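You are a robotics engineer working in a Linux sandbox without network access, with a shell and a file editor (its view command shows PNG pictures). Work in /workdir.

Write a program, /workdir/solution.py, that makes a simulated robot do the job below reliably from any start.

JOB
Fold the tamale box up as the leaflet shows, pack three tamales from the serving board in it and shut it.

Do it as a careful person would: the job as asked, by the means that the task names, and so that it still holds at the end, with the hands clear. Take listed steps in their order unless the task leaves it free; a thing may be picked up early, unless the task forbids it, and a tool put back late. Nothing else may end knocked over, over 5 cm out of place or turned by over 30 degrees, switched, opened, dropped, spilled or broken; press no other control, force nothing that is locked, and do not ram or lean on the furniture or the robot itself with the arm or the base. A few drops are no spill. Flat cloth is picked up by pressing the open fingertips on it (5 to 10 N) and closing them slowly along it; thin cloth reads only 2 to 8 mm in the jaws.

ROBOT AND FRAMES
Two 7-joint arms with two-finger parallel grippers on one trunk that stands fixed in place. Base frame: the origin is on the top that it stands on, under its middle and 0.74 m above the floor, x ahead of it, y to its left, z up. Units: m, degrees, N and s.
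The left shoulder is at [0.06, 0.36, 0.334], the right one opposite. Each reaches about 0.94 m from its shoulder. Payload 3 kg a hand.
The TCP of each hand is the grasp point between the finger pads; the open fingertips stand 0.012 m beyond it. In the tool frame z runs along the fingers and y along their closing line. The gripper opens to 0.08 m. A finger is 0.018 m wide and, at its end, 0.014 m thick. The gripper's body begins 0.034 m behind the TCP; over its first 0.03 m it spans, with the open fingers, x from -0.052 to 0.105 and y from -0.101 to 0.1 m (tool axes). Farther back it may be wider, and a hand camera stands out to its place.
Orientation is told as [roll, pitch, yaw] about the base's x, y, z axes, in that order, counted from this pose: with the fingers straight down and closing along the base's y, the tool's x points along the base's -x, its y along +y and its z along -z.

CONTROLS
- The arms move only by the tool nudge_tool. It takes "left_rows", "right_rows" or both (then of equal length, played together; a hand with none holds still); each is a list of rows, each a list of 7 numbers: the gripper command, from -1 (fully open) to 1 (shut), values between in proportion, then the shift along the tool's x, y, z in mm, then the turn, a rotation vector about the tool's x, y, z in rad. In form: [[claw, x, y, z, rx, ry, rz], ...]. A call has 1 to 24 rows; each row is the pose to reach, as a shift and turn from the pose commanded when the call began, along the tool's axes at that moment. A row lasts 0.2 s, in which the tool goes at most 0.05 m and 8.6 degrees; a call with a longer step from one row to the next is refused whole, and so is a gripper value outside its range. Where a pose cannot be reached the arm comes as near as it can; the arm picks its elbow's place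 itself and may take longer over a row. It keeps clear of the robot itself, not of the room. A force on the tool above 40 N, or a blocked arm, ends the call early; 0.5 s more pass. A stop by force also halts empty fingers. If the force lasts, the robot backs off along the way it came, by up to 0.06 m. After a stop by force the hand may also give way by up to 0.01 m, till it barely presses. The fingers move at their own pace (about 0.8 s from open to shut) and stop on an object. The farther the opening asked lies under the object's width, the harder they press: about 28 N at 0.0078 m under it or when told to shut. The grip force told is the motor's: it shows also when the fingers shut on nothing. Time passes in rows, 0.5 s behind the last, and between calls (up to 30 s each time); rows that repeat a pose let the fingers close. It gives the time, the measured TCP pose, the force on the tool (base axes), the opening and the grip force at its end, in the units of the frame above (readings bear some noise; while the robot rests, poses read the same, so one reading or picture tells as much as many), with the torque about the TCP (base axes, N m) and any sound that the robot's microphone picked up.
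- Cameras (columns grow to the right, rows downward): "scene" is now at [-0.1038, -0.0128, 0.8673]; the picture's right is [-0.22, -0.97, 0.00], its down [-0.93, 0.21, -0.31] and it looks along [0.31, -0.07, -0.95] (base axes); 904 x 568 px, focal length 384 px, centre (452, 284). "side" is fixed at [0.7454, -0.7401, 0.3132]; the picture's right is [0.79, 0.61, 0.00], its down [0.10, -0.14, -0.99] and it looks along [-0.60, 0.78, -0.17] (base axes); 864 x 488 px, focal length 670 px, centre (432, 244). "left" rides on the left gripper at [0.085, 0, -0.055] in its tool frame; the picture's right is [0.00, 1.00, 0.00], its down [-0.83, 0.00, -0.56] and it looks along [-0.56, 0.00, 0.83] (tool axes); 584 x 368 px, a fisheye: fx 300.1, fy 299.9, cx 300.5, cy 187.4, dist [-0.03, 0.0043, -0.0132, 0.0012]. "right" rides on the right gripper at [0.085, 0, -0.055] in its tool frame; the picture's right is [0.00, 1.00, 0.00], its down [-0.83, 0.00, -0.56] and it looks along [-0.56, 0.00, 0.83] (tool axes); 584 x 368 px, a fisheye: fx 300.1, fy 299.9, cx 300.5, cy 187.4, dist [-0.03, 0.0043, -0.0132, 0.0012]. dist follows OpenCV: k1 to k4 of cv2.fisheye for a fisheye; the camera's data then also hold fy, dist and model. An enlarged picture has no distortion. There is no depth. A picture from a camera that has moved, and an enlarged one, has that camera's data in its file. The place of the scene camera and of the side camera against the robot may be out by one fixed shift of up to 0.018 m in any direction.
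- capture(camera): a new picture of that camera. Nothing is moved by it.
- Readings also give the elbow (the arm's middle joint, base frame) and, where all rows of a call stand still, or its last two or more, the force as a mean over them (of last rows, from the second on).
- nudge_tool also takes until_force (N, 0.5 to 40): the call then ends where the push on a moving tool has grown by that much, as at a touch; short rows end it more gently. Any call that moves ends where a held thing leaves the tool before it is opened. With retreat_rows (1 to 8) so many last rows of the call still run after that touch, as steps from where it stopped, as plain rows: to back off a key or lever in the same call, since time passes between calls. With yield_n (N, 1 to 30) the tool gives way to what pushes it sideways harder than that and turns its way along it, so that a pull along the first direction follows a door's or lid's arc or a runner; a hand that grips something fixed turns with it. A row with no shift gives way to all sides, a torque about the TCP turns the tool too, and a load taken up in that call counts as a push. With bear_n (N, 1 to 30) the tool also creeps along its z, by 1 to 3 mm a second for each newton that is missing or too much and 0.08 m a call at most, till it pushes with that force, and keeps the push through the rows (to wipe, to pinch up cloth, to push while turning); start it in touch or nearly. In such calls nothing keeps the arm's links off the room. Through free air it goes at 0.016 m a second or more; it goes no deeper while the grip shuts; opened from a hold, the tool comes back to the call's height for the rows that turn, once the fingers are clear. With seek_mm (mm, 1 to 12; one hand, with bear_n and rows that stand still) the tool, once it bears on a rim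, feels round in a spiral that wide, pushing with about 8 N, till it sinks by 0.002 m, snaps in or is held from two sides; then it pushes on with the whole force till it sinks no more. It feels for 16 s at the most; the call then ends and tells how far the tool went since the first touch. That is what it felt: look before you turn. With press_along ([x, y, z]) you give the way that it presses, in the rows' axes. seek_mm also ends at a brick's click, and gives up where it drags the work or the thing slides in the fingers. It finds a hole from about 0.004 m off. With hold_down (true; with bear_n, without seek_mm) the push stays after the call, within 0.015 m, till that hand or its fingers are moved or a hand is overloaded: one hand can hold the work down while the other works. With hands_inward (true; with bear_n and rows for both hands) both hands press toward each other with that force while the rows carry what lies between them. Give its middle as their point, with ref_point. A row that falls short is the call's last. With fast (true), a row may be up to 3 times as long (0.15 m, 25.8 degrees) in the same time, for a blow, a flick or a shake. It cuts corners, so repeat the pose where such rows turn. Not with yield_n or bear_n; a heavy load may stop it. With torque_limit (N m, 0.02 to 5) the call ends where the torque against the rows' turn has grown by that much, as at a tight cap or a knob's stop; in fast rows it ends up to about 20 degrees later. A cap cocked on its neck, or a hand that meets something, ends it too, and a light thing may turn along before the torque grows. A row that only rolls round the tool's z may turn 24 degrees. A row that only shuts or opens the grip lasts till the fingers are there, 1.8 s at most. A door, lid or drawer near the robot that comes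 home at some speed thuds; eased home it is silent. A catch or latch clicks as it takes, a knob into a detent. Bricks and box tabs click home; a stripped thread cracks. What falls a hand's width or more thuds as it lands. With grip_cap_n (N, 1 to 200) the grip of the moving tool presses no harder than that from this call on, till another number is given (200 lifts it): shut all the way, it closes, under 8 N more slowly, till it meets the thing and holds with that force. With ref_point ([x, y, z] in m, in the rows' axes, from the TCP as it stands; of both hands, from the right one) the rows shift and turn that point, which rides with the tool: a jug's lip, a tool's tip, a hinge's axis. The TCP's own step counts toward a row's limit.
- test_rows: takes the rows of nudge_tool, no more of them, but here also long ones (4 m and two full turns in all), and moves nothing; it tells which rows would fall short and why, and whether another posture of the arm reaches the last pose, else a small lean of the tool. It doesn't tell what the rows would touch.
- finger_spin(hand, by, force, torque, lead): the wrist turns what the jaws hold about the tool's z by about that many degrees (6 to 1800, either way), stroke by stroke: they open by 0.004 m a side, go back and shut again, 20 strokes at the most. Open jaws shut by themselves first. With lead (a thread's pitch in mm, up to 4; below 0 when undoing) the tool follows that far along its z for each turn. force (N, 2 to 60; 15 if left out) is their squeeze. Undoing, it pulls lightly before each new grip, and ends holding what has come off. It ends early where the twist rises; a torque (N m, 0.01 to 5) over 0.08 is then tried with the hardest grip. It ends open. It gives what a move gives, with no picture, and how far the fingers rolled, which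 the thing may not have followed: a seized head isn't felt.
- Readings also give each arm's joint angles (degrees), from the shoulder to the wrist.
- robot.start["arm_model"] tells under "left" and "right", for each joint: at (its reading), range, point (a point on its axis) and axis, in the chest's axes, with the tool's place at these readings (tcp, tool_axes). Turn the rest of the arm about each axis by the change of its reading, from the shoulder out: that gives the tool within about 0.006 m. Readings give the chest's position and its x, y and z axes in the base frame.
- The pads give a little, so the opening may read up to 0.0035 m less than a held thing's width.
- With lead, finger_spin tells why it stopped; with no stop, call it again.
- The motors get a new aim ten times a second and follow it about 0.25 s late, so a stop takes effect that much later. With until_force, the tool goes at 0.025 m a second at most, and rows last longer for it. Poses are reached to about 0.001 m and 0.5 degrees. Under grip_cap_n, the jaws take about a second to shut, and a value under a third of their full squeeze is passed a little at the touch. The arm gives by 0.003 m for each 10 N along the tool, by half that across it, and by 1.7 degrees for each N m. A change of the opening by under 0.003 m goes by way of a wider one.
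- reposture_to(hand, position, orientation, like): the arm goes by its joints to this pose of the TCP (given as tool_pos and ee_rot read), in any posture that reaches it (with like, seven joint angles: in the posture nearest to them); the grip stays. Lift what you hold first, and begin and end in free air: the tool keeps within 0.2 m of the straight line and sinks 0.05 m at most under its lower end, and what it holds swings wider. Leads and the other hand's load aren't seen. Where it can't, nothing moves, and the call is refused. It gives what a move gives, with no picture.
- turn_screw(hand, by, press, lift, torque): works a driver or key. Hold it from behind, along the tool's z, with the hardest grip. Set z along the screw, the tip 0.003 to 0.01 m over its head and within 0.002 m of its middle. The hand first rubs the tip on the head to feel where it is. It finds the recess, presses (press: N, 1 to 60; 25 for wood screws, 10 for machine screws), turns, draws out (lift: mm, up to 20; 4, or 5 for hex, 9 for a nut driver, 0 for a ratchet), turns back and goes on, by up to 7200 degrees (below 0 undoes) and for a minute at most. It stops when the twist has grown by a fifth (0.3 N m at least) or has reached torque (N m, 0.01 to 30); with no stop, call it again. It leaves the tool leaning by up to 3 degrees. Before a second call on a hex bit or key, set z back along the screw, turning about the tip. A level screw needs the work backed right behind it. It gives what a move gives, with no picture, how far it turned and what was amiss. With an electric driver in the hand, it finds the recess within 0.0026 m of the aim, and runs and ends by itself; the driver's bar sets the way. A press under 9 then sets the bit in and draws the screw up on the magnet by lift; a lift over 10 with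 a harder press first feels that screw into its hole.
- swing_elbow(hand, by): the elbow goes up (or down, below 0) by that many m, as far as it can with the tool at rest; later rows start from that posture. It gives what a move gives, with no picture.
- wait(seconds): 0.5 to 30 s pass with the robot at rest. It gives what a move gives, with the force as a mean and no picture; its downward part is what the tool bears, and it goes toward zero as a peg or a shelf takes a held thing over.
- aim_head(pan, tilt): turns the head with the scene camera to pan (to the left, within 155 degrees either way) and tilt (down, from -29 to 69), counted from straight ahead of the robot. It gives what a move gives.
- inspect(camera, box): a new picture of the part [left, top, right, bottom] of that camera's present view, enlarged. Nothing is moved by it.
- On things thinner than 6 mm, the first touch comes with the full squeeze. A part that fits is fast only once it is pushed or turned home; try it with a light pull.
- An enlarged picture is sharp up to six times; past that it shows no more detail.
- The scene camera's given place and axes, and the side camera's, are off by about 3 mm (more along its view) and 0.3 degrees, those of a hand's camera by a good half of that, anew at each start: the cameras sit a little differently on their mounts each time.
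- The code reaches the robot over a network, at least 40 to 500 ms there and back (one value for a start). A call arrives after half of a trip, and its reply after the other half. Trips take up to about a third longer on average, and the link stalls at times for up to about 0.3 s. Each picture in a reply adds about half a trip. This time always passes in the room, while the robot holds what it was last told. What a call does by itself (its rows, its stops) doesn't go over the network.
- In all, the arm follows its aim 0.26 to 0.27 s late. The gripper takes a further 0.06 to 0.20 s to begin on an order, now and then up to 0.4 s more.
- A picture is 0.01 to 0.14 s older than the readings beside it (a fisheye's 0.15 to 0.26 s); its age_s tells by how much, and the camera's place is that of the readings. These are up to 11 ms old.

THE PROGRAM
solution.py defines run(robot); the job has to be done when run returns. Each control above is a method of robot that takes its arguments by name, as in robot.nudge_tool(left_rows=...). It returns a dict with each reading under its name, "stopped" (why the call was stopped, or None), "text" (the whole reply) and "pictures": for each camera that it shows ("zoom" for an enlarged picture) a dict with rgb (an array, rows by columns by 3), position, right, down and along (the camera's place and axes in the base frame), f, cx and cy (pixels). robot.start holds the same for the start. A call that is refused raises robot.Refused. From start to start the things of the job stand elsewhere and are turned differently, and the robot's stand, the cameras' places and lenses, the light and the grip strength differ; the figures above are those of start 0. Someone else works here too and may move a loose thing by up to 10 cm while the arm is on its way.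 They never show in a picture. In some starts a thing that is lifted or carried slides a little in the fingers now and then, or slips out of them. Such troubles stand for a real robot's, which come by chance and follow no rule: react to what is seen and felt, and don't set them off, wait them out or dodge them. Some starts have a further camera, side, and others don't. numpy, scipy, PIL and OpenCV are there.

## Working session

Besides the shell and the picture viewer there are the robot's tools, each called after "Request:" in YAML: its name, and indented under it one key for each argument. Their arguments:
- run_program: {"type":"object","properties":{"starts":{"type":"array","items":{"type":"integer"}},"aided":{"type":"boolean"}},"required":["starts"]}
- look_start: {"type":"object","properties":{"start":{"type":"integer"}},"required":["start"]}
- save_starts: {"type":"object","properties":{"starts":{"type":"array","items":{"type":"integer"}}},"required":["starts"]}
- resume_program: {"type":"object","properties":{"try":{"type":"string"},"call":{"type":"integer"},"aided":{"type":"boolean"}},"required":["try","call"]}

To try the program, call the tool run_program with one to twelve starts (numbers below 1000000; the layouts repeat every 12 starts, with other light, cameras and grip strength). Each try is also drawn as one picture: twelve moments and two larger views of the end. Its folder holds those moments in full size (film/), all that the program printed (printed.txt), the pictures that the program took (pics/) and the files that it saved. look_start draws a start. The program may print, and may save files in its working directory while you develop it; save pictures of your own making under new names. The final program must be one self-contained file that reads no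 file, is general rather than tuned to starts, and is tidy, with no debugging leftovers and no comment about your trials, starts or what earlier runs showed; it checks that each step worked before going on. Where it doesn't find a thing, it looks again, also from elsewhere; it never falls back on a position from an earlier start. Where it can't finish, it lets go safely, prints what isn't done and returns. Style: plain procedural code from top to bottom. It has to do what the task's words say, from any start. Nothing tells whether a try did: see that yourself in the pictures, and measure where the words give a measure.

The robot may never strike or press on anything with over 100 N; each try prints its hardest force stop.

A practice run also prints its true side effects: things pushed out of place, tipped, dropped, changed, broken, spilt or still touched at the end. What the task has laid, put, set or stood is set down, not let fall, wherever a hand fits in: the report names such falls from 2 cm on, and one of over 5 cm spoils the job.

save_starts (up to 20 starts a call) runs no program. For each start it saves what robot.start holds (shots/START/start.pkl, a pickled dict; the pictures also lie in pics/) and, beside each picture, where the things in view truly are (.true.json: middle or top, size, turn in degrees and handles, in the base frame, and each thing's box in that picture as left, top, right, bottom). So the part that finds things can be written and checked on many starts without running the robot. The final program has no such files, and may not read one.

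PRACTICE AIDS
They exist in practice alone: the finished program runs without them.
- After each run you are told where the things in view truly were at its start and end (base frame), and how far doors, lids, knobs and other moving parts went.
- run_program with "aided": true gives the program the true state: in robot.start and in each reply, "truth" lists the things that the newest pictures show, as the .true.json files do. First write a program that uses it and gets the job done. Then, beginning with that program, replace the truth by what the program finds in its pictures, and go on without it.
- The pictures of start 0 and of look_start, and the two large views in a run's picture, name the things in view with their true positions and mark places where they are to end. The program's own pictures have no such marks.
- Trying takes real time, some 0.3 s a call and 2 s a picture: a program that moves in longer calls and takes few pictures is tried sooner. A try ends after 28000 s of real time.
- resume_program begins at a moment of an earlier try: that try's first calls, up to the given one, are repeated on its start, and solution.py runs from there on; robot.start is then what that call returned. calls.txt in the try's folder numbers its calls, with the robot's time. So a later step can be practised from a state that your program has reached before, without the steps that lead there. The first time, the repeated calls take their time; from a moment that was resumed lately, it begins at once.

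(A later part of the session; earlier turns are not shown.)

```bash
cd /workdir; ls p dev v; wc -l p/* dev/*.py; cat p/a_motion.py
```

```text
dev:
base.py
e1.py
e10.py
e11.py
e12.py
e13.py
e14.py
e15.py
e16.py
e17.py
e18.py
e19.py
e2.py
e20.py
e21.py
e22.py
e23.py
e24.py
e25.py
e26.py
e27.py
e28.py
e29.py
e3.py
e30.py
e31.py
e32.py
e33.py
e34.py
e35.py
e36.py
e37.py
e38.py
e39.py
e4.py
e40.py
e41.py
e5.py
e6.py
e7.py
e8.py
e9.py
kin.py
last.sh
lib0.py
lib1.py
m.py
mock.py
mont.py
ops.py
ops_old.py
ops_old2.py
opt.py
r1.py
r2.py
s1.py
s2.py
s3.py
s4.py
s5.py
s6.py
util.py
x.py

p:
a_motion.py
b_vision.py

v:
t.py
t1.py
t2.py
t3.py
t4.py
t5.py
t6.py
t7.py
truth.py
vis.py
   268 p/a_motion.py
   348 p/b_vision.py
   142 dev/base.py
    16 dev/e1.py
    23 dev/e10.py
     9 dev/e11.py
    46 dev/e12.py
    29 dev/e13.py
     9 dev/e14.py
    13 dev/e15.py
    11 dev/e16.py
    14 dev/e17.py
    11 dev/e18.py
    23 dev/e19.py
    36 dev/e2.py
    22 dev/e20.py
    20 dev/e21.py
    30 dev/e22.py
    18 dev/e23.py
    24 dev/e24.py
    14 dev/e25.py
     5 dev/e26.py
    14 dev/e27.py
     4 dev/e28.py
    19 dev/e29.py
    33 dev/e3.py
     3 dev/e30.py
     6 dev/e31.py
     7 dev/e32.py
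     4 dev/e33.py
     3 dev/e34.py
     3 dev/e35.py
     3 dev/e36.py
     4 dev/e37.py
     3 dev/e38.py
     3 dev/e39.py
    16 dev/e4.py
    18 dev/e40.py
    31 dev/e41.py
    29 dev/e5.py
     6 dev/e6.py
    13 dev/e7.py
    21 dev/e8.py
    26 dev/e9.py
    77 dev/kin.py
    53 dev/lib0.py
    27 dev/lib1.py
     4 dev/m.py
   106 dev/mock.py
    11 dev/mont.py
   140 dev/ops.py
    50 dev/ops_old.py
   100 dev/ops_old2.py
    66 dev/opt.py
    10 dev/r1.py
    16 dev/r2.py
    33 dev/s1.py
     8 dev/s2.py
    46 dev/s3.py
    19 dev/s4.py
    24 dev/s5.py
    74 dev/s6.py
    18 dev/util.py
   210 dev/x.py
  2492 total
"""Folds the mailer box, packs three tamales in it and shuts it.

Lengths are in mm, angles in degrees. The work frame is the base frame, mirrored if need be so that the
blank's lid points to +y. Hand 'L' is the one on the lid's side, hand 'F' the one on the front wall's side.
The box frame has its origin under the middle of the box's floor, y toward the lid and x toward the far wall.
A pose is a pair (place of the TCP, tool axes); in a path it may have a gripper command as a third item.
"""
import itertools
import re
from types import SimpleNamespace

import cv2
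import numpy as np
from scipy.optimize import least_squares
from scipy.spatial.transform import Rotation

X, Y, Z = np.eye(3)
DOWN = np.diag([-1.0, 1.0, -1.0])
OPEN, SHUT = -1.0, 1.0
POSE = ('x', 'y', 'yaw', 'up', 'pitch')
ASIDE = {'L': (335, 190, 270, -20, 15), 'F': (335, -230, 190, 30, 12)}

S = SimpleNamespace()


class Trouble(Exception):
    """A step went wrong and may be tried again."""


class Unfinished(Exception):
    """The job cannot go on."""


# ---------------------------------------------------------------- geometry

def rot(axis, degrees):
    return Rotation.from_rotvec(np.asarray(axis, float) * np.radians(degrees)).as_matrix()


def cs(degrees):
    return np.cos(np.radians(degrees)), np.sin(np.radians(degrees))


def unit(v):
    return v / np.maximum(np.linalg.norm(v, axis=-1, keepdims=True), 1e-9)


def dot(a, b):
    return np.sum(a * b, axis=-1)


def shares(count):
    return np.arange(1, count + 1) / count


def claw(width):
    return float(np.clip(1 - width / 40, -1, 1))


def box_frame(box):
    return rot(Z, box['yaw']) @ rot(X, box['pitch']), np.array([box['x'], box['y'], box['up']])


def box_pose():
    return np.array([S.box[key] for key in POSE])


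def place(values):
    """Notes the box's pose; height and pitch are zero unless given."""
    S.box.update(zip(POSE, (*values, 0, 0)))


def pose(x, y, z, yaw=0, lean_x=0, lean_y=0):
    """The pose with the fingertips at a point and the wrist leaning toward +x and +y."""
    R = rot(Y, lean_x) @ rot(X, -lean_y) @ rot(Z, yaw) @ DOWN
    return np.array([x, y, z]) - 12 * R[:, 2], R


def at(*args):
    """As pose, in the box frame."""
    p, R = pose(*args)
    B, origin = box_frame(S.box)
    return B @ p + origin, B @ R


def against(point, normals, *hand):
    """The pose whose shut, rounded fingertips touch the planes through a point of the box frame."""
    R = pose(0, 0, 0, *hand)[1]
    point = np.array(point, float)
    for normal in normals:
        v = -R.T @ normal
        point = point + normal * (5.5 * abs(v[0]) + 14 * abs(v[1]) - 3.5 * v[2] + 3.5 * np.hypot(v[0], v[2]))
    return at(*point, *hand)


def shifted(p, x=0, y=0, z=0):
    return p[0] + rot(Z, S.box['yaw']) @ [x, y, z], p[1]


def tip(p):
    """Where the fingertips of a pose are in the box frame."""
    B, origin = box_frame(S.box)
    return B.T @ (p[0] + 12 * p[1][:, 2] - origin)


# ---------------------------------------------------------------- readings and moves

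def set_mirror(sign):
    S.mirror = sign
    S.M = np.diag([1.0, sign, 1.0])
    S.arm = dict(zip('LF', ('left', 'right')[::sign]))
    S.aim = {hand: measured(hand) for hand in 'LF'}
    S.grip = {hand: claw(opening(hand)) for hand in 'LF'}


def reading(hand, name):
    return S.last[f'{S.arm[hand]}_{name}']


def opening(hand):
    return 1000 * reading(hand, 'opening')


def measured(hand):
    R = Rotation.from_euler('xyz', reading(hand, 'ee_rot'), degrees=True).as_matrix()
    return 1000 * S.M @ reading(hand, 'tool_pos'), S.M @ R @ DOWN @ S.M


def force(hand):
    """The force on a tool, along the box's axes."""
    value = S.last.get(f'{S.arm[hand]}_mean force', reading(hand, 'wrist_force'))
    return rot(Z, -S.box['yaw']) @ S.M @ value


def turn_between(a, b):
    return Rotation.from_matrix(a[1].T @ b[1]).as_rotvec()


def cut_rows(paths, step, turn):
    """Paths of equal length cut into rows, each {hand: (place, axes, gripper command)}."""
    rows = []
    now = {hand: (*S.aim[hand], S.grip[hand]) for hand in paths}
    for goals in zip(*paths.values()):
        goals = {hand: (*goal, now[hand][2])[:3] for hand, goal in zip(paths, goals)}
        ways = {hand: (goals[hand][0] - now[hand][0], turn_between(now[hand], goals[hand])) for hand in paths}
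        count = max(max(np.linalg.norm(d) / step, np.degrees(np.linalg.norm(w)) / turn) for d, w in ways.values())
        for t in shares(max(1, int(np.ceil(count - 1e-6)))):
            rows.append({hand: (now[hand][0] + t * d, now[hand][1] @ Rotation.from_rotvec(t * w).as_matrix(),
                                goals[hand][2]) for hand, (d, w) in ways.items()})
        now = goals
    return rows


def tool_row(base, goal):
    shift = S.M @ base[1].T @ (goal[0] - base[0])
    return [float(v) for v in (goal[2], *shift, *(S.mirror * S.M @ turn_between(base, goal)))]


def play(rows, **options):
    """Plays rows. After a stop it returns those that are left."""
    for part in np.array_split(np.arange(len(rows)), -(-len(rows) // 24)):
        tables = {f'{S.arm[hand]}_rows': [tool_row(S.aim[hand], rows[i][hand]) for i in part] for hand in rows[0]}
        S.last = S.robot.nudge_tool(**tables, **options)
        S.clicks += S.last.get('heard', '').count('click')
        if S.last['stopped']:
            where = re.search(r'row (\d+)', S.last['stopped'])
            done = min(int(where.group(1)), len(part)) if where else len(part)
            left = rows[part[0] + max(0, done - (1 if 'held thing' in S.last['stopped'] else 3)):]
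            S.aim = {hand: measured(hand) for hand in 'LF'}
            S.grip.update({hand: goal[2] for hand, goal in left[0].items()})
            return left
        for hand, (p, R, grip) in rows[part[-1]].items():
            short = any('out of reach' in key and key.startswith(S.arm[hand]) for key in S.last)
            S.aim[hand] = measured(hand) if short else (p, R)
            S.grip[hand] = grip
            if np.linalg.norm(S.aim[hand][0] - p) > 15:
                raise Trouble('a pose is out of reach')
    return []


def move(step=40, turn=8, settle=0, may_stop=False, L=None, F=None, **options):
    """Moves one hand or both along paths, by at most step and turn a row. After a stop it goes on slowly."""
    paths = {hand: path for hand, path in (('L', L), ('F', F)) if path}
    before = {hand: (*S.aim[hand], S.grip[hand]) for hand in 'LF'}
    rows = cut_rows(paths, step, turn)
    rows += rows[-1:] * settle
    patience = 12
    while True:
        rows = play(rows, **options)
        if S.hold and opening(S.hold['hand']) < 1:
            S.hold = None
            raise Trouble('the box slipped out of the fingers')
        if not rows or may_stop or 'until_force' in options:
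            return
        harmless = 'held thing' in S.last['stopped']
        patience -= 1 if harmless else 3 if step <= 10 else 6
        if patience <= 0:
            raise Trouble('a hand is blocked')
        rows = [{**before, **row} for row in rows]
        start = cut_rows({hand: [rows[0][hand]] for hand in 'LF'}, *((step, turn) if harmless else (2, 2)))
        rows = start + rows[1:] + rows[-1:]


def move_one(hand, path, **options):
    move(**{hand: path}, **options)


def grip(hand, command, settle=0, **options):
    move_one(hand, [(*S.aim[hand], command)], settle=settle, **options)


def chain(hand, angles):
    """Tool place, tool axes and a point on each joint's axis at these joint angles."""
    model = S.robot.start['arm_model']['left' if hand == 'L' else 'right']
    R, t, joints = np.eye(3), np.array([0, 0, 334.0]), []
    for point, axis, change in zip(1000 * np.array(model['point']), model['axis'], angles - np.array(model['at'])):
        joints.append(R @ point + t)
        R = R @ rot(unit(np.array(axis)), change)
        t = joints[-1] - R @ point
    return 1000 * R @ model['tcp'] + t, R @ np.array(model['tool_axes']).T, joints


def joints_for(hand, goal, elbow):
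    """Joint angles for a pose, with the elbow swung away from the mast by the angle given."""
    side = 1 if hand == 'L' else -1
    p, R = goal[:2]

    def miss(angles):
        a, B, joints = chain(hand, angles)
        line, arm = unit(joints[5] - joints[1]), joints[3] - joints[1]
        swing = np.degrees(np.arctan2(side * arm @ np.cross(Z, line), arm @ (Z - line * line[2])))
        return np.r_[a - p, 200 * Rotation.from_matrix(B @ R.T).as_rotvec(), swing - elbow]

    azimuth = np.degrees(np.arctan2(360 - side * p[1], p[0] - 60))
    yaw = (side * np.degrees(np.arctan2(-R[1, 0], -R[0, 0])) + 250) % 360 - 250
    guess = [azimuth - 2 * elbow, 15 + abs(elbow) / 2, 2 * elbow, 150, -elbow, 30, azimuth + yaw + elbow]
    q = least_squares(miss, guess, xtol=1e-5, max_nfev=60).x
    twin = np.r_[q[0] % 360 - 180, -q[1], q[2] % 360 - 180, q[3:]]
    return min(q, twin, key=lambda v: (np.abs(v[[0, 2]]).max() > 162, v[1] < 0))


def go(hand, goal, elbow):
    """Goes through free air to a pose in a chosen posture, by rows first where the joints' way is refused."""
    p, R = goal[:2]
    request = dict(hand=S.arm[hand], position=list(S.M @ p / 1000), like=list(joints_for(hand, goal, elbow)),
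                   orientation=list(Rotation.from_matrix(S.M @ R @ S.M @ DOWN).as_euler('xyz', degrees=True)))
    for _ in range(2):
        try:
            S.last = S.robot.reposture_to(**request)
        except S.robot.Refused:
            move_one(hand, [(p, R)], step=25, turn=6, settle=1)
            continue
        if S.last['stopped']:
            S.aim = {h: measured(h) for h in 'LF'}
            raise Trouble('an arm met something on its way')
        S.aim[hand] = p, R
        return


def aside(hand):
    go(hand, pose(*ASIDE[hand]), 30)


def lift(hand, height):
    """Lifts a hand, gently at first."""
    move_one(hand, [shifted(S.aim[hand], z=z) for z in (2.5, 5, 7.5, 10, 14, 20, height)], step=20)
```

```bash
cd /workdir; cat p/b_vision.py
```

```text
# ---------------------------------------------------------------- the box as hinged panels, 3 mm thick

def symmetric(points):
    return points + [(-x, y) for x, y in points[::-1]]


def flipped(points, sign_x, sign_y=1):
    return [(sign_x * x, sign_y * y) for x, y in points]


SIDE = [(86.5, -70.7), (139.2, -70.7), (139.2, 70.7), (86.5, 70.7)]
EAR = [(89.2, 70.7), (137.4, 70.7), (137.4, 110.3), (127.3, 130.3), (89.2, 130.3)]
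WING = [(82, 133.4), (90, 135.9), (99.5, 141.1), (109.6, 152.6), (117.7, 165.1), (126.5, 182.4), (126.5, 241.1),
        (82, 258.4)]
# name: (the panel it hangs on, the point of its crease nearest to the origin, its outline in the flat blank)
PANELS = {
    'floor': (None, None, symmetric([(86.5, -74), (86.5, 74)])),
    'far': ('floor', (86.5, 0), SIDE),
    'near': ('floor', (-86.5, 0), flipped(SIDE, -1)),
    'far_front_ear': ('far', (0, -70.7), flipped(EAR, 1, -1)),
    'near_front_ear': ('near', (0, -70.7), flipped(EAR, -1, -1)),
    'far_back_ear': ('far', (0, 70.7), EAR),
    'near_back_ear': ('near', (0, 70.7), flipped(EAR, -1)),
    'front': ('floor', (0, -74), symmetric([(86.5, -127.1), (86.5, -74)])),
    'rim': ('front', (0, -127.1), symmetric([(83, -133.9), (83, -127.1)])),
    'inner': ('rim', (0, -133.9), symmetric([(81.1, -184.4), (82.9, -133.9)])),
    'back': ('floor', (0, 74), symmetric([(86.5, 74), (86.5, 127)])),
    'lid': ('back', (0, 127), symmetric([(82.4, 127), (82.4, 265.2)])),
    'far_wing': ('lid', (82, 0), WING),
    'near_wing': ('lid', (-82, 0), flipped(WING, -1)),
    'flap': ('lid', (0, 265.2), symmetric([(76.5, 265.2), (65.5, 309.4)])),
}


def build_model():
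    """The panels' bounding planes, and marks along the borders of their faces with the normals and panel of each."""
    planes = np.tile([0, 0, 1.0, -3], (len(PANELS), 10, 1))
    planes[:, 1] = 0, 0, -1, 0
    marks = []
    for k, (_, _, outline) in enumerate(PANELS.values()):
        corners = np.c_[outline, np.zeros(len(outline))]
        for j, (a, b) in enumerate(zip(corners, np.roll(corners, 1, 0))):
            normal = unit(np.cross(b - a, Z))
            normal *= np.sign(normal @ (a - corners.mean(0)))
            planes[k, j + 2] = *normal, -normal @ a
            count = max(1, int(np.linalg.norm(b - a) / 5))
            for x, y, _ in a + np.outer(shares(count) - 0.5 / count, b - a):
                on_tab = y < -184 and 27 < abs(x) < 68
                marks += [(x, y, z, *normal, 0, 0, z / 1.5 - 1, k) for z in (0, 3) if not on_tab]
    marks = np.array(marks)
    beyond = np.c_[marks[:, :2] + 0.8 * marks[:, 3:5], np.full(len(marks), 1.5), np.ones(len(marks))]
    is_cut = ((planes @ beyond.T).max(1) > 0).all(0)
    return planes, marks[:, :3], marks[:, 3:6], marks[:, 6:9], marks[:, 9].astype(int), is_cut


PLANES, MARKS, EDGE_NORMALS, FACE_NORMALS, OWNER, IS_CUT = build_model()


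def frames(box):
    """The rotations and shifts that take the panels from the flat blank to their places."""
    found = {'floor': box_frame(box)}
    for name, (parent, crease, _) in list(PANELS.items())[1:]:
        R, t = found[parent]
        pivot = np.array([*crease, 1.5])
        turn = rot(unit(np.cross(pivot, Z)), box[name])
        found[name] = R @ turn, t + R @ (pivot - turn @ pivot)
    return [np.array(values) for values in zip(*found.values())]


def turned(R, vectors):
    return np.einsum('nij,nj->ni', R[OWNER], vectors)


def placed(panels):
    return turned(panels[0], MARKS) + panels[1][OWNER]


def hanging_on(name):
    """The numbers of a panel and of all that hang on it."""
    children = [child for child, (parent, _, _) in PANELS.items() if parent == name]
    return [list(PANELS).index(name)] + [k for child in children for k in hanging_on(child)]


def first_hit(panels, eye, points):
    """Where the rays from an eye through points first meet the card: 1 is at the point, inf is never."""
    R, t = panels
    normals = np.einsum('kij,kpj->kpi', R, PLANES[..., :3])
    height = dot(normals, (eye - t)[:, None]) + PLANES[..., 3]
    rate = normals @ (points - eye).T
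    crossing = -height[..., None] / np.where(np.abs(rate) < 1e-9, 1e-9, rate)
    enter, leave = np.where(rate < 0, crossing, 0).max(1), np.where(rate >= 0, crossing, np.inf).min(1)
    return np.where(enter < leave, enter, np.inf).min(0)


# ---------------------------------------------------------------- pictures

MAST = [((22, 0, 0), (22, 0, 25), 52), ((5, 0, 140), (62, 0, 140), 31), ((15, 0, 20), (15, 0, 140), 25),
        ((10, 0, 140), (-110, 0, 600), 22)]


def robot_capsules(camera):
    """Capsules (end, end, radius) round the parts of the robot that can hide something from a camera."""
    parts = list(MAST)
    for hand in 'LF':
        joints = chain(hand, np.array(reading(hand, 'joint angles')))[2]
        p, R = measured(hand)
        half = opening(hand) / 2
        parts += [(joints[1] * [1, 1, 0] - 30 * X, joints[1], 95), (joints[1], joints[3], 90)]
        parts += [(p + R @ [0, s * (half + 7), 5], p + R @ [0, s * (half + 20), -35], 17) for s in (-1, 1)]
        if hand != camera:
            parts += [(joints[3], joints[5], 95), (joints[5], p - 150 * R[:, 2], 62),
                      (p + R @ [0, -75, -70], p + R @ [0, 75, -70], 44),
                      (p + R @ [-35, 0, -65], p + R @ [85, 0, -65], 28)]
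    return parts


def hidden(view, points):
    distance = np.linalg.norm(points - view.eye, axis=-1)
    ray = (points - view.eye) / distance[..., None]
    covered = np.zeros(distance.shape, bool)
    for a, b, radius in view.capsules:
        a, b = a - view.eye, np.subtract(b, a)
        along = ray @ b
        near = a + np.clip(((ray @ a) * along - a @ b) / np.maximum(b @ b - along ** 2, 1e-6), 0, 1)[..., None] * b
        covered |= np.linalg.norm(near - np.clip(dot(near, ray), 0, distance)[..., None] * ray, axis=-1) < radius
    return covered


def correct(view):
    """Sets a view's eye and axes from the picture's data and what is known of its camera's seat."""
    error, data = S.seats[view.camera], view.data
    view.eye = 1000 * S.M @ data['position'] + view.mount @ error[:3]
    view.axes = rot(view.mount @ error[3:], 1) @ S.M @ np.array([data['right'], data['down'], data['along']]).T


def make_view(camera, data):
    """A picture with three layers: light, redness, and tint (1 on card, 0 on grey things and on the board)."""
    r, g, b = np.log(cv2.GaussianBlur(data['rgb'].astype(np.float32), (0, 0), 0.7) + 4).transpose(2, 0, 1)
    warm, red, lit = r - b, cv2.GaussianBlur(r + b - 2 * g, (0, 0), 1), g >= min(np.log(35), np.median(g))
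    grey = lit & (np.abs(warm - np.percentile(warm[lit], 25)) < 0.04)
    warm, red = warm - np.median(warm[grey]), red - np.median(red[grey])
    view = SimpleNamespace(camera=camera, data=data, capsules=robot_capsules(camera), light=g, red=red,
                           mount=np.eye(3) if camera == 'S' else measured(camera)[1],
                           tint=np.clip((warm - 8 * np.maximum(red - 0.01, 0)) / 0.39, 0, 1.3))
    correct(view)
    return view


def pixels(view, points):
    d, data = (points - view.eye) @ view.axes, view.data
    if data.get('model') == 'fisheye':
        off = np.hypot(d[..., 0], d[..., 1]) + 1e-9
        angle = np.arctan2(off, d[..., 2])
        scale = np.where(angle < 1.05, angle * np.polyval([*data['dist'][::-1], 1], angle ** 2), 1e3) / off
    else:
        scale = 1 / np.maximum(d[..., 2], 1e-3)
    return d[..., :2] * scale[..., None] * [data['f'], data.get('fy', data['f'])] + [data['cx'], data['cy']]


def sample(view, layer, points):
    """A layer's values at a table of points; nan outside the picture."""
    if not points.size:
        return np.zeros(points.shape[:2])
    uv = np.clip(pixels(view, points), -9, 9999).astype(np.float32)
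    return cv2.remap(layer, uv[..., 0], uv[..., 1], cv2.INTER_LINEAR, borderValue=np.nan)


def look(camera):
    """A new view from a hand's camera, or the whole view of the scene camera ('S')."""
    name = S.arm.get(camera, 'scene')
    return make_view(camera, S.robot.capture(camera=name)['pictures'][name])


def close_look(point=None):
    """An enlarged view from the scene camera, of the box unless a point is given."""
    if point is None:
        marks = placed(frames(S.box))
        point = (marks.min(0) + marks.max(0)) / 2
    size = np.array(S.scene.data['rgb'].shape[1::-1])
    half = np.minimum(S.scene.data['f'] * np.array([0.36, 0.252]), size / 2)
    middle = np.clip(pixels(S.scene, np.array(point, float)), half, size - half)
    reply = S.robot.inspect(camera='scene', box=[int(v) for v in (*(middle - half), *(middle + half))])
    return make_view('S', reply['pictures']['zoom'])


# ---------------------------------------------------------------- fitting the model to pictures

def silhouette(view, panels, margin, among=True):
    """The marks on the box's outline in a view: their numbers, their places and the way out from each."""
    points = placed(panels)
    ray = unit(points - view.eye)
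    edge, face = turned(panels[0], EDGE_NORMALS), turned(panels[0], FACE_NORMALS)
    out = unit(np.cross(np.cross(edge, face), ray))
    out *= np.sign(dot(out, edge + face))[:, None]
    keep = np.flatnonzero(among & (dot(edge, ray) * dot(face, ray) < 0))
    for gap in (0.6, margin):
        keep = keep[np.isinf(first_hit(panels, view.eye, points[keep] + gap * out[keep]))]
    keep = keep[~hidden(view, points[keep])]
    return keep, points[keep], out[keep]


def edge_offsets(view, points, out, span):
    """For each point: how far out the card's tint ends, how clearly (nan outside the picture) and how noisily."""
    pixel = np.linalg.norm(points - view.eye, axis=1) / view.data['f']
    step = np.maximum(0.5 * pixel, span / 16)
    ticks = np.outer(step, np.arange(-22, 23))
    line = points[:, None] + ticks[..., None] * out[:, None]
    side = np.cross(out, unit(points - view.eye))[:, None]
    tint = np.mean([sample(view, view.tint, line + s * side) for s in (-1.5, 0, 1.5)], axis=0)
    seen, tint = np.isfinite(tint).all(1), np.nan_to_num(tint)
    weights = enumerate((0.3, 0.3, 0.2, 0.12, 0.08), 1)
    drop = sum(weight * (tint[:, 5 - k:40 - k] - tint[:, 5 + k:40 + k]) for k, weight in weights)
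    best = np.argmax((drop * np.exp(-0.5 * (ticks[:, 5:-5] / span) ** 2))[:, 1:-1], axis=1) + 1
    a, b, c = (drop[np.arange(len(best)), best + k] for k in (-1, 0, 1))
    offset = step * (best - 17 + np.clip(0.5 * (a - c) / np.minimum(a - 2 * b + c, -1e-6), -1, 1))
    return offset, np.where(seen, np.clip((b - 0.18) / 0.2, 0, 1), np.nan), np.hypot(0.4, 0.4 * pixel)


def fit(views, guess, spread, spans=(8, 5, 3, 2, 2), cameras=''):
    """Fits the box's values named in spread (how far each may be off), and the seats of the cameras named.

    Returns the box, the share of its outline that the pictures confirm, and how many marks of it were in sight.
    """
    box = dict(guess)
    seats = [v for camera in cameras for v in [10 if camera == 'S' else 1.5] * 3 + [0.3 if camera == 'S' else 0.2] * 3]
    loose = np.array([*spread.values(), *seats], float)
    for span in spans:
        panels = frames(box)
        rates = np.stack([placed(frames({**box, k: box[k] + 0.1})) - placed(panels) for k in spread], axis=2) / 0.1
        rows = []
        for view in views:
            keep, points, out = silhouette(view, panels, span + 1)
            by_seat = -np.c_[out @ view.mount, np.radians(np.cross(points - view.eye, out)) @ view.mount]
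            rows.append(np.column_stack([*edge_offsets(view, points, out, span), np.einsum('ni,nik->nk', out, rates[keep]),
                                         *(by_seat * (camera == view.camera) for camera in cameras)]))
        rows = np.vstack(rows)
        rows = rows[np.isfinite(rows[:, 1])]
        (offset, clear, noise), slopes = rows[:, :3].T, rows[:, 3:]
        moved = np.array([*(box[k] - guess[k] for k in spread), *(v for camera in cameras for v in S.seats[camera])])
        change = np.zeros(len(loose))
        for _ in range(6):
            weight = 0.2 * clear / noise ** 2 / (1 + ((offset - slopes @ change) / (noise + span / 2.5)) ** 2) ** 2
            change = np.linalg.solve(slopes.T * weight @ slopes + np.diag(loose ** -2),
                                     slopes.T @ (weight * offset) - moved / loose ** 2)
        for k, value in zip(spread, change):
            box[k] += value
        for camera, value in zip(cameras, change[len(spread):].reshape(-1, 6)):
            S.seats[camera] = S.seats[camera] + value
        for view in views:
            correct(view)
    agree = (np.abs(offset - slopes @ change) < 1 + noise) & (clear > 0.5)
    return box, agree.sum() / max(len(agree), 1), len(agree)


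def level_grid(x, y, z, reach, cell):
    ticks = np.arange(-reach, reach + 1, cell, dtype=float)
    return np.stack(np.broadcast_arrays(x + ticks[None], y + ticks[:, None], z), axis=2)


def search(view, box, reach, turn):
    """The box shifted and turned to where its outline best covers the card-coloured part of a view from above."""
    cell, half = 4, 360
    grid = level_grid(box['x'], box['y'], 0, half + reach, cell)
    card = np.nan_to_num(np.clip((sample(view, view.tint, grid) - 0.55) / 0.2, -0.4, 1)) * ~hidden(view, grid)
    found = []
    for yaw in box['yaw'] + np.arange(-turn, turn + 1, 3):
        points = placed(frames({**box, 'yaw': yaw}))
        shadow = view.eye + (points - view.eye) * view.eye[2] / (view.eye[2] - points[:, 2:])
        shadow = np.int32(16 * (shadow[:, :2] - [box['x'], box['y']] + half) / cell)
        shape = np.zeros((2 * half // cell + 1,) * 2, np.float32)
        for k in range(len(PANELS)):
            cv2.fillConvexPoly(shape, cv2.convexHull(shadow[OWNER == k]), 1, shift=4)
        shape = cv2.erode(shape, np.ones((2, 2)))
        shape = 2.5 * shape - 1.5 * cv2.dilate(shape, np.ones((11, 11)))
        _, score, _, (u, v) = cv2.minMaxLoc(cv2.matchTemplate(np.float32(card), shape, cv2.TM_CCORR))
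        found.append((score, box['x'] + cell * u - reach, box['y'] + cell * v - reach, yaw))
    return {**box, **dict(zip(POSE, max(found)[1:]))}


def evidence(views, box, name):
    """How well a panel and those that hang on it match the pictures, by their outline and their cut edges."""
    panels = frames(box)
    moving = np.isin(OWNER, hanging_on(name))
    cut = moving & IS_CUT & (MARKS[:, 2] > 0)
    middles = (placed(panels) - 1.5 * turned(panels[0], FACE_NORMALS))[cut]
    along = turned(panels[0], np.cross(EDGE_NORMALS, Z))[cut]
    total = 0
    for view in views:
        distance = np.linalg.norm(middles - view.eye, axis=1)
        across = np.cross(along, unit(middles - view.eye))
        shown = (first_hit(panels, view.eye, middles) > 1 - 7 / distance) & ~hidden(view, middles)
        light = sample(view, view.light, middles[:, None] + unit(across)[:, None] * np.linspace(-2.5, 2.5, 7)[:, None])
        total += np.nansum(shown * np.linalg.norm(across, axis=1) * (np.minimum(np.ptp(light, axis=1), 0.45) - 0.2))
        _, points, out = silhouette(view, panels, 4, moving)
        tint = np.minimum(sample(view, view.tint, points[:, None] + out[:, None] * np.array([[-3], [-1.5], [1.5], [3]])), 1)
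        total += 0.4 * np.nansum(tint @ [0.5, 0.5, -0.5, -0.5] - 0.3)
    return total


def scan(views, box, **angles):
    """The box with some creases set to those of the given angles that the pictures bear out best."""
    choices = [{**box, **dict(zip(angles, values))} for values in itertools.product(*angles.values())]
    return max(choices, key=lambda choice: evidence(views, choice, next(iter(angles))))


def find_leaflet(views):
    """Middle (x, y) and yaw of the foot of the leaflet's face, or None if it does not stand ahead of the robot."""
    t = np.linspace(0.04, 0.96, 12)
    border = np.r_[np.c_[np.linspace(-195, 195, 24), np.zeros(24)], np.c_[0 * t - 210, 297 * t], np.c_[0 * t + 210, 297 * t]]
    inward = np.repeat([[0, 1], [1, 0], [-1, 0]], [24, 12, 12], axis=0)
    face = np.array([Y, [0.451, 0, 0.893]])
    best = 360, 200, 0
    for counts, sizes, gap in (((24, 20, 15), (5, 8, 2), 6), ((5, 5, 5), (1.5, 3, 0.7), 3), ((4, 3, 4), (0.5, 1.5, 0.25), 1.8)):
        xs, ys, yaws = (value + size * np.arange(-n, n + 1) for value, n, size in zip(best, counts, sizes))
        spots = np.stack(np.meshgrid(xs, ys, [0]), axis=-1).reshape(-1, 1, 3)
        found = []
        for yaw in yaws:
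            inner, outer = (spots + (border + s * gap * inward) @ face @ rot(Z, yaw).T for s in (1, -1))
            steps = [sample(view, view.light, inner) - sample(view, view.light, outer) for view in views]
            scores = np.nan_to_num(np.clip(steps, -0.1, 0.2)).mean((0, 2))
            found.append((scores.max(), *spots[np.argmax(scores), 0, :2], yaw))
        score, *best = max(found)
    return best if score > 0.038 else None


def find_tamales(view, x, y, reach):
    """Up to three tamales round a place, as (x, y, yaw): yellow bars, less red than what lies round them."""
    cell, half = 2, 70
    grid = level_grid(x, y, 23, half + reach, cell)
    yellow = np.float32(np.nan_to_num(np.clip(-sample(view, view.red, grid), 0.09, 0.22), nan=0.09))
    local = level_grid(0, 0, 0, half, cell)
    yaws, scores = np.arange(-90, 90, 3), []
    for yaw in yaws:
        across, along, _ = np.abs(local @ rot(Z, yaw)).transpose(2, 0, 1)
        distance = np.hypot(across, np.maximum(along - 35, 0))
        bar, ring = distance < 18, (distance >= 18) & (distance < 27)
        scores.append(cv2.matchTemplate(yellow, np.float32(bar / bar.sum() - ring / ring.sum()), cv2.TM_CCORR))
    best, spots = np.max(scores, axis=0), level_grid(x, y, 23, reach, cell)
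    found = []
    while len(found) < 3 and best.max() > 0.04:
        v, u = np.unravel_index(np.argmax(best), best.shape)
        yaw = yaws[np.argmax([score[v, u] for score in scores])]
        found.append((*spots[v, u, :2], yaw))
        across, along, _ = np.abs((spots - spots[v, u]) @ rot(Z, yaw)).transpose(2, 0, 1)
        best[(across < 30) & (along < 85)] = 0
    return found
```

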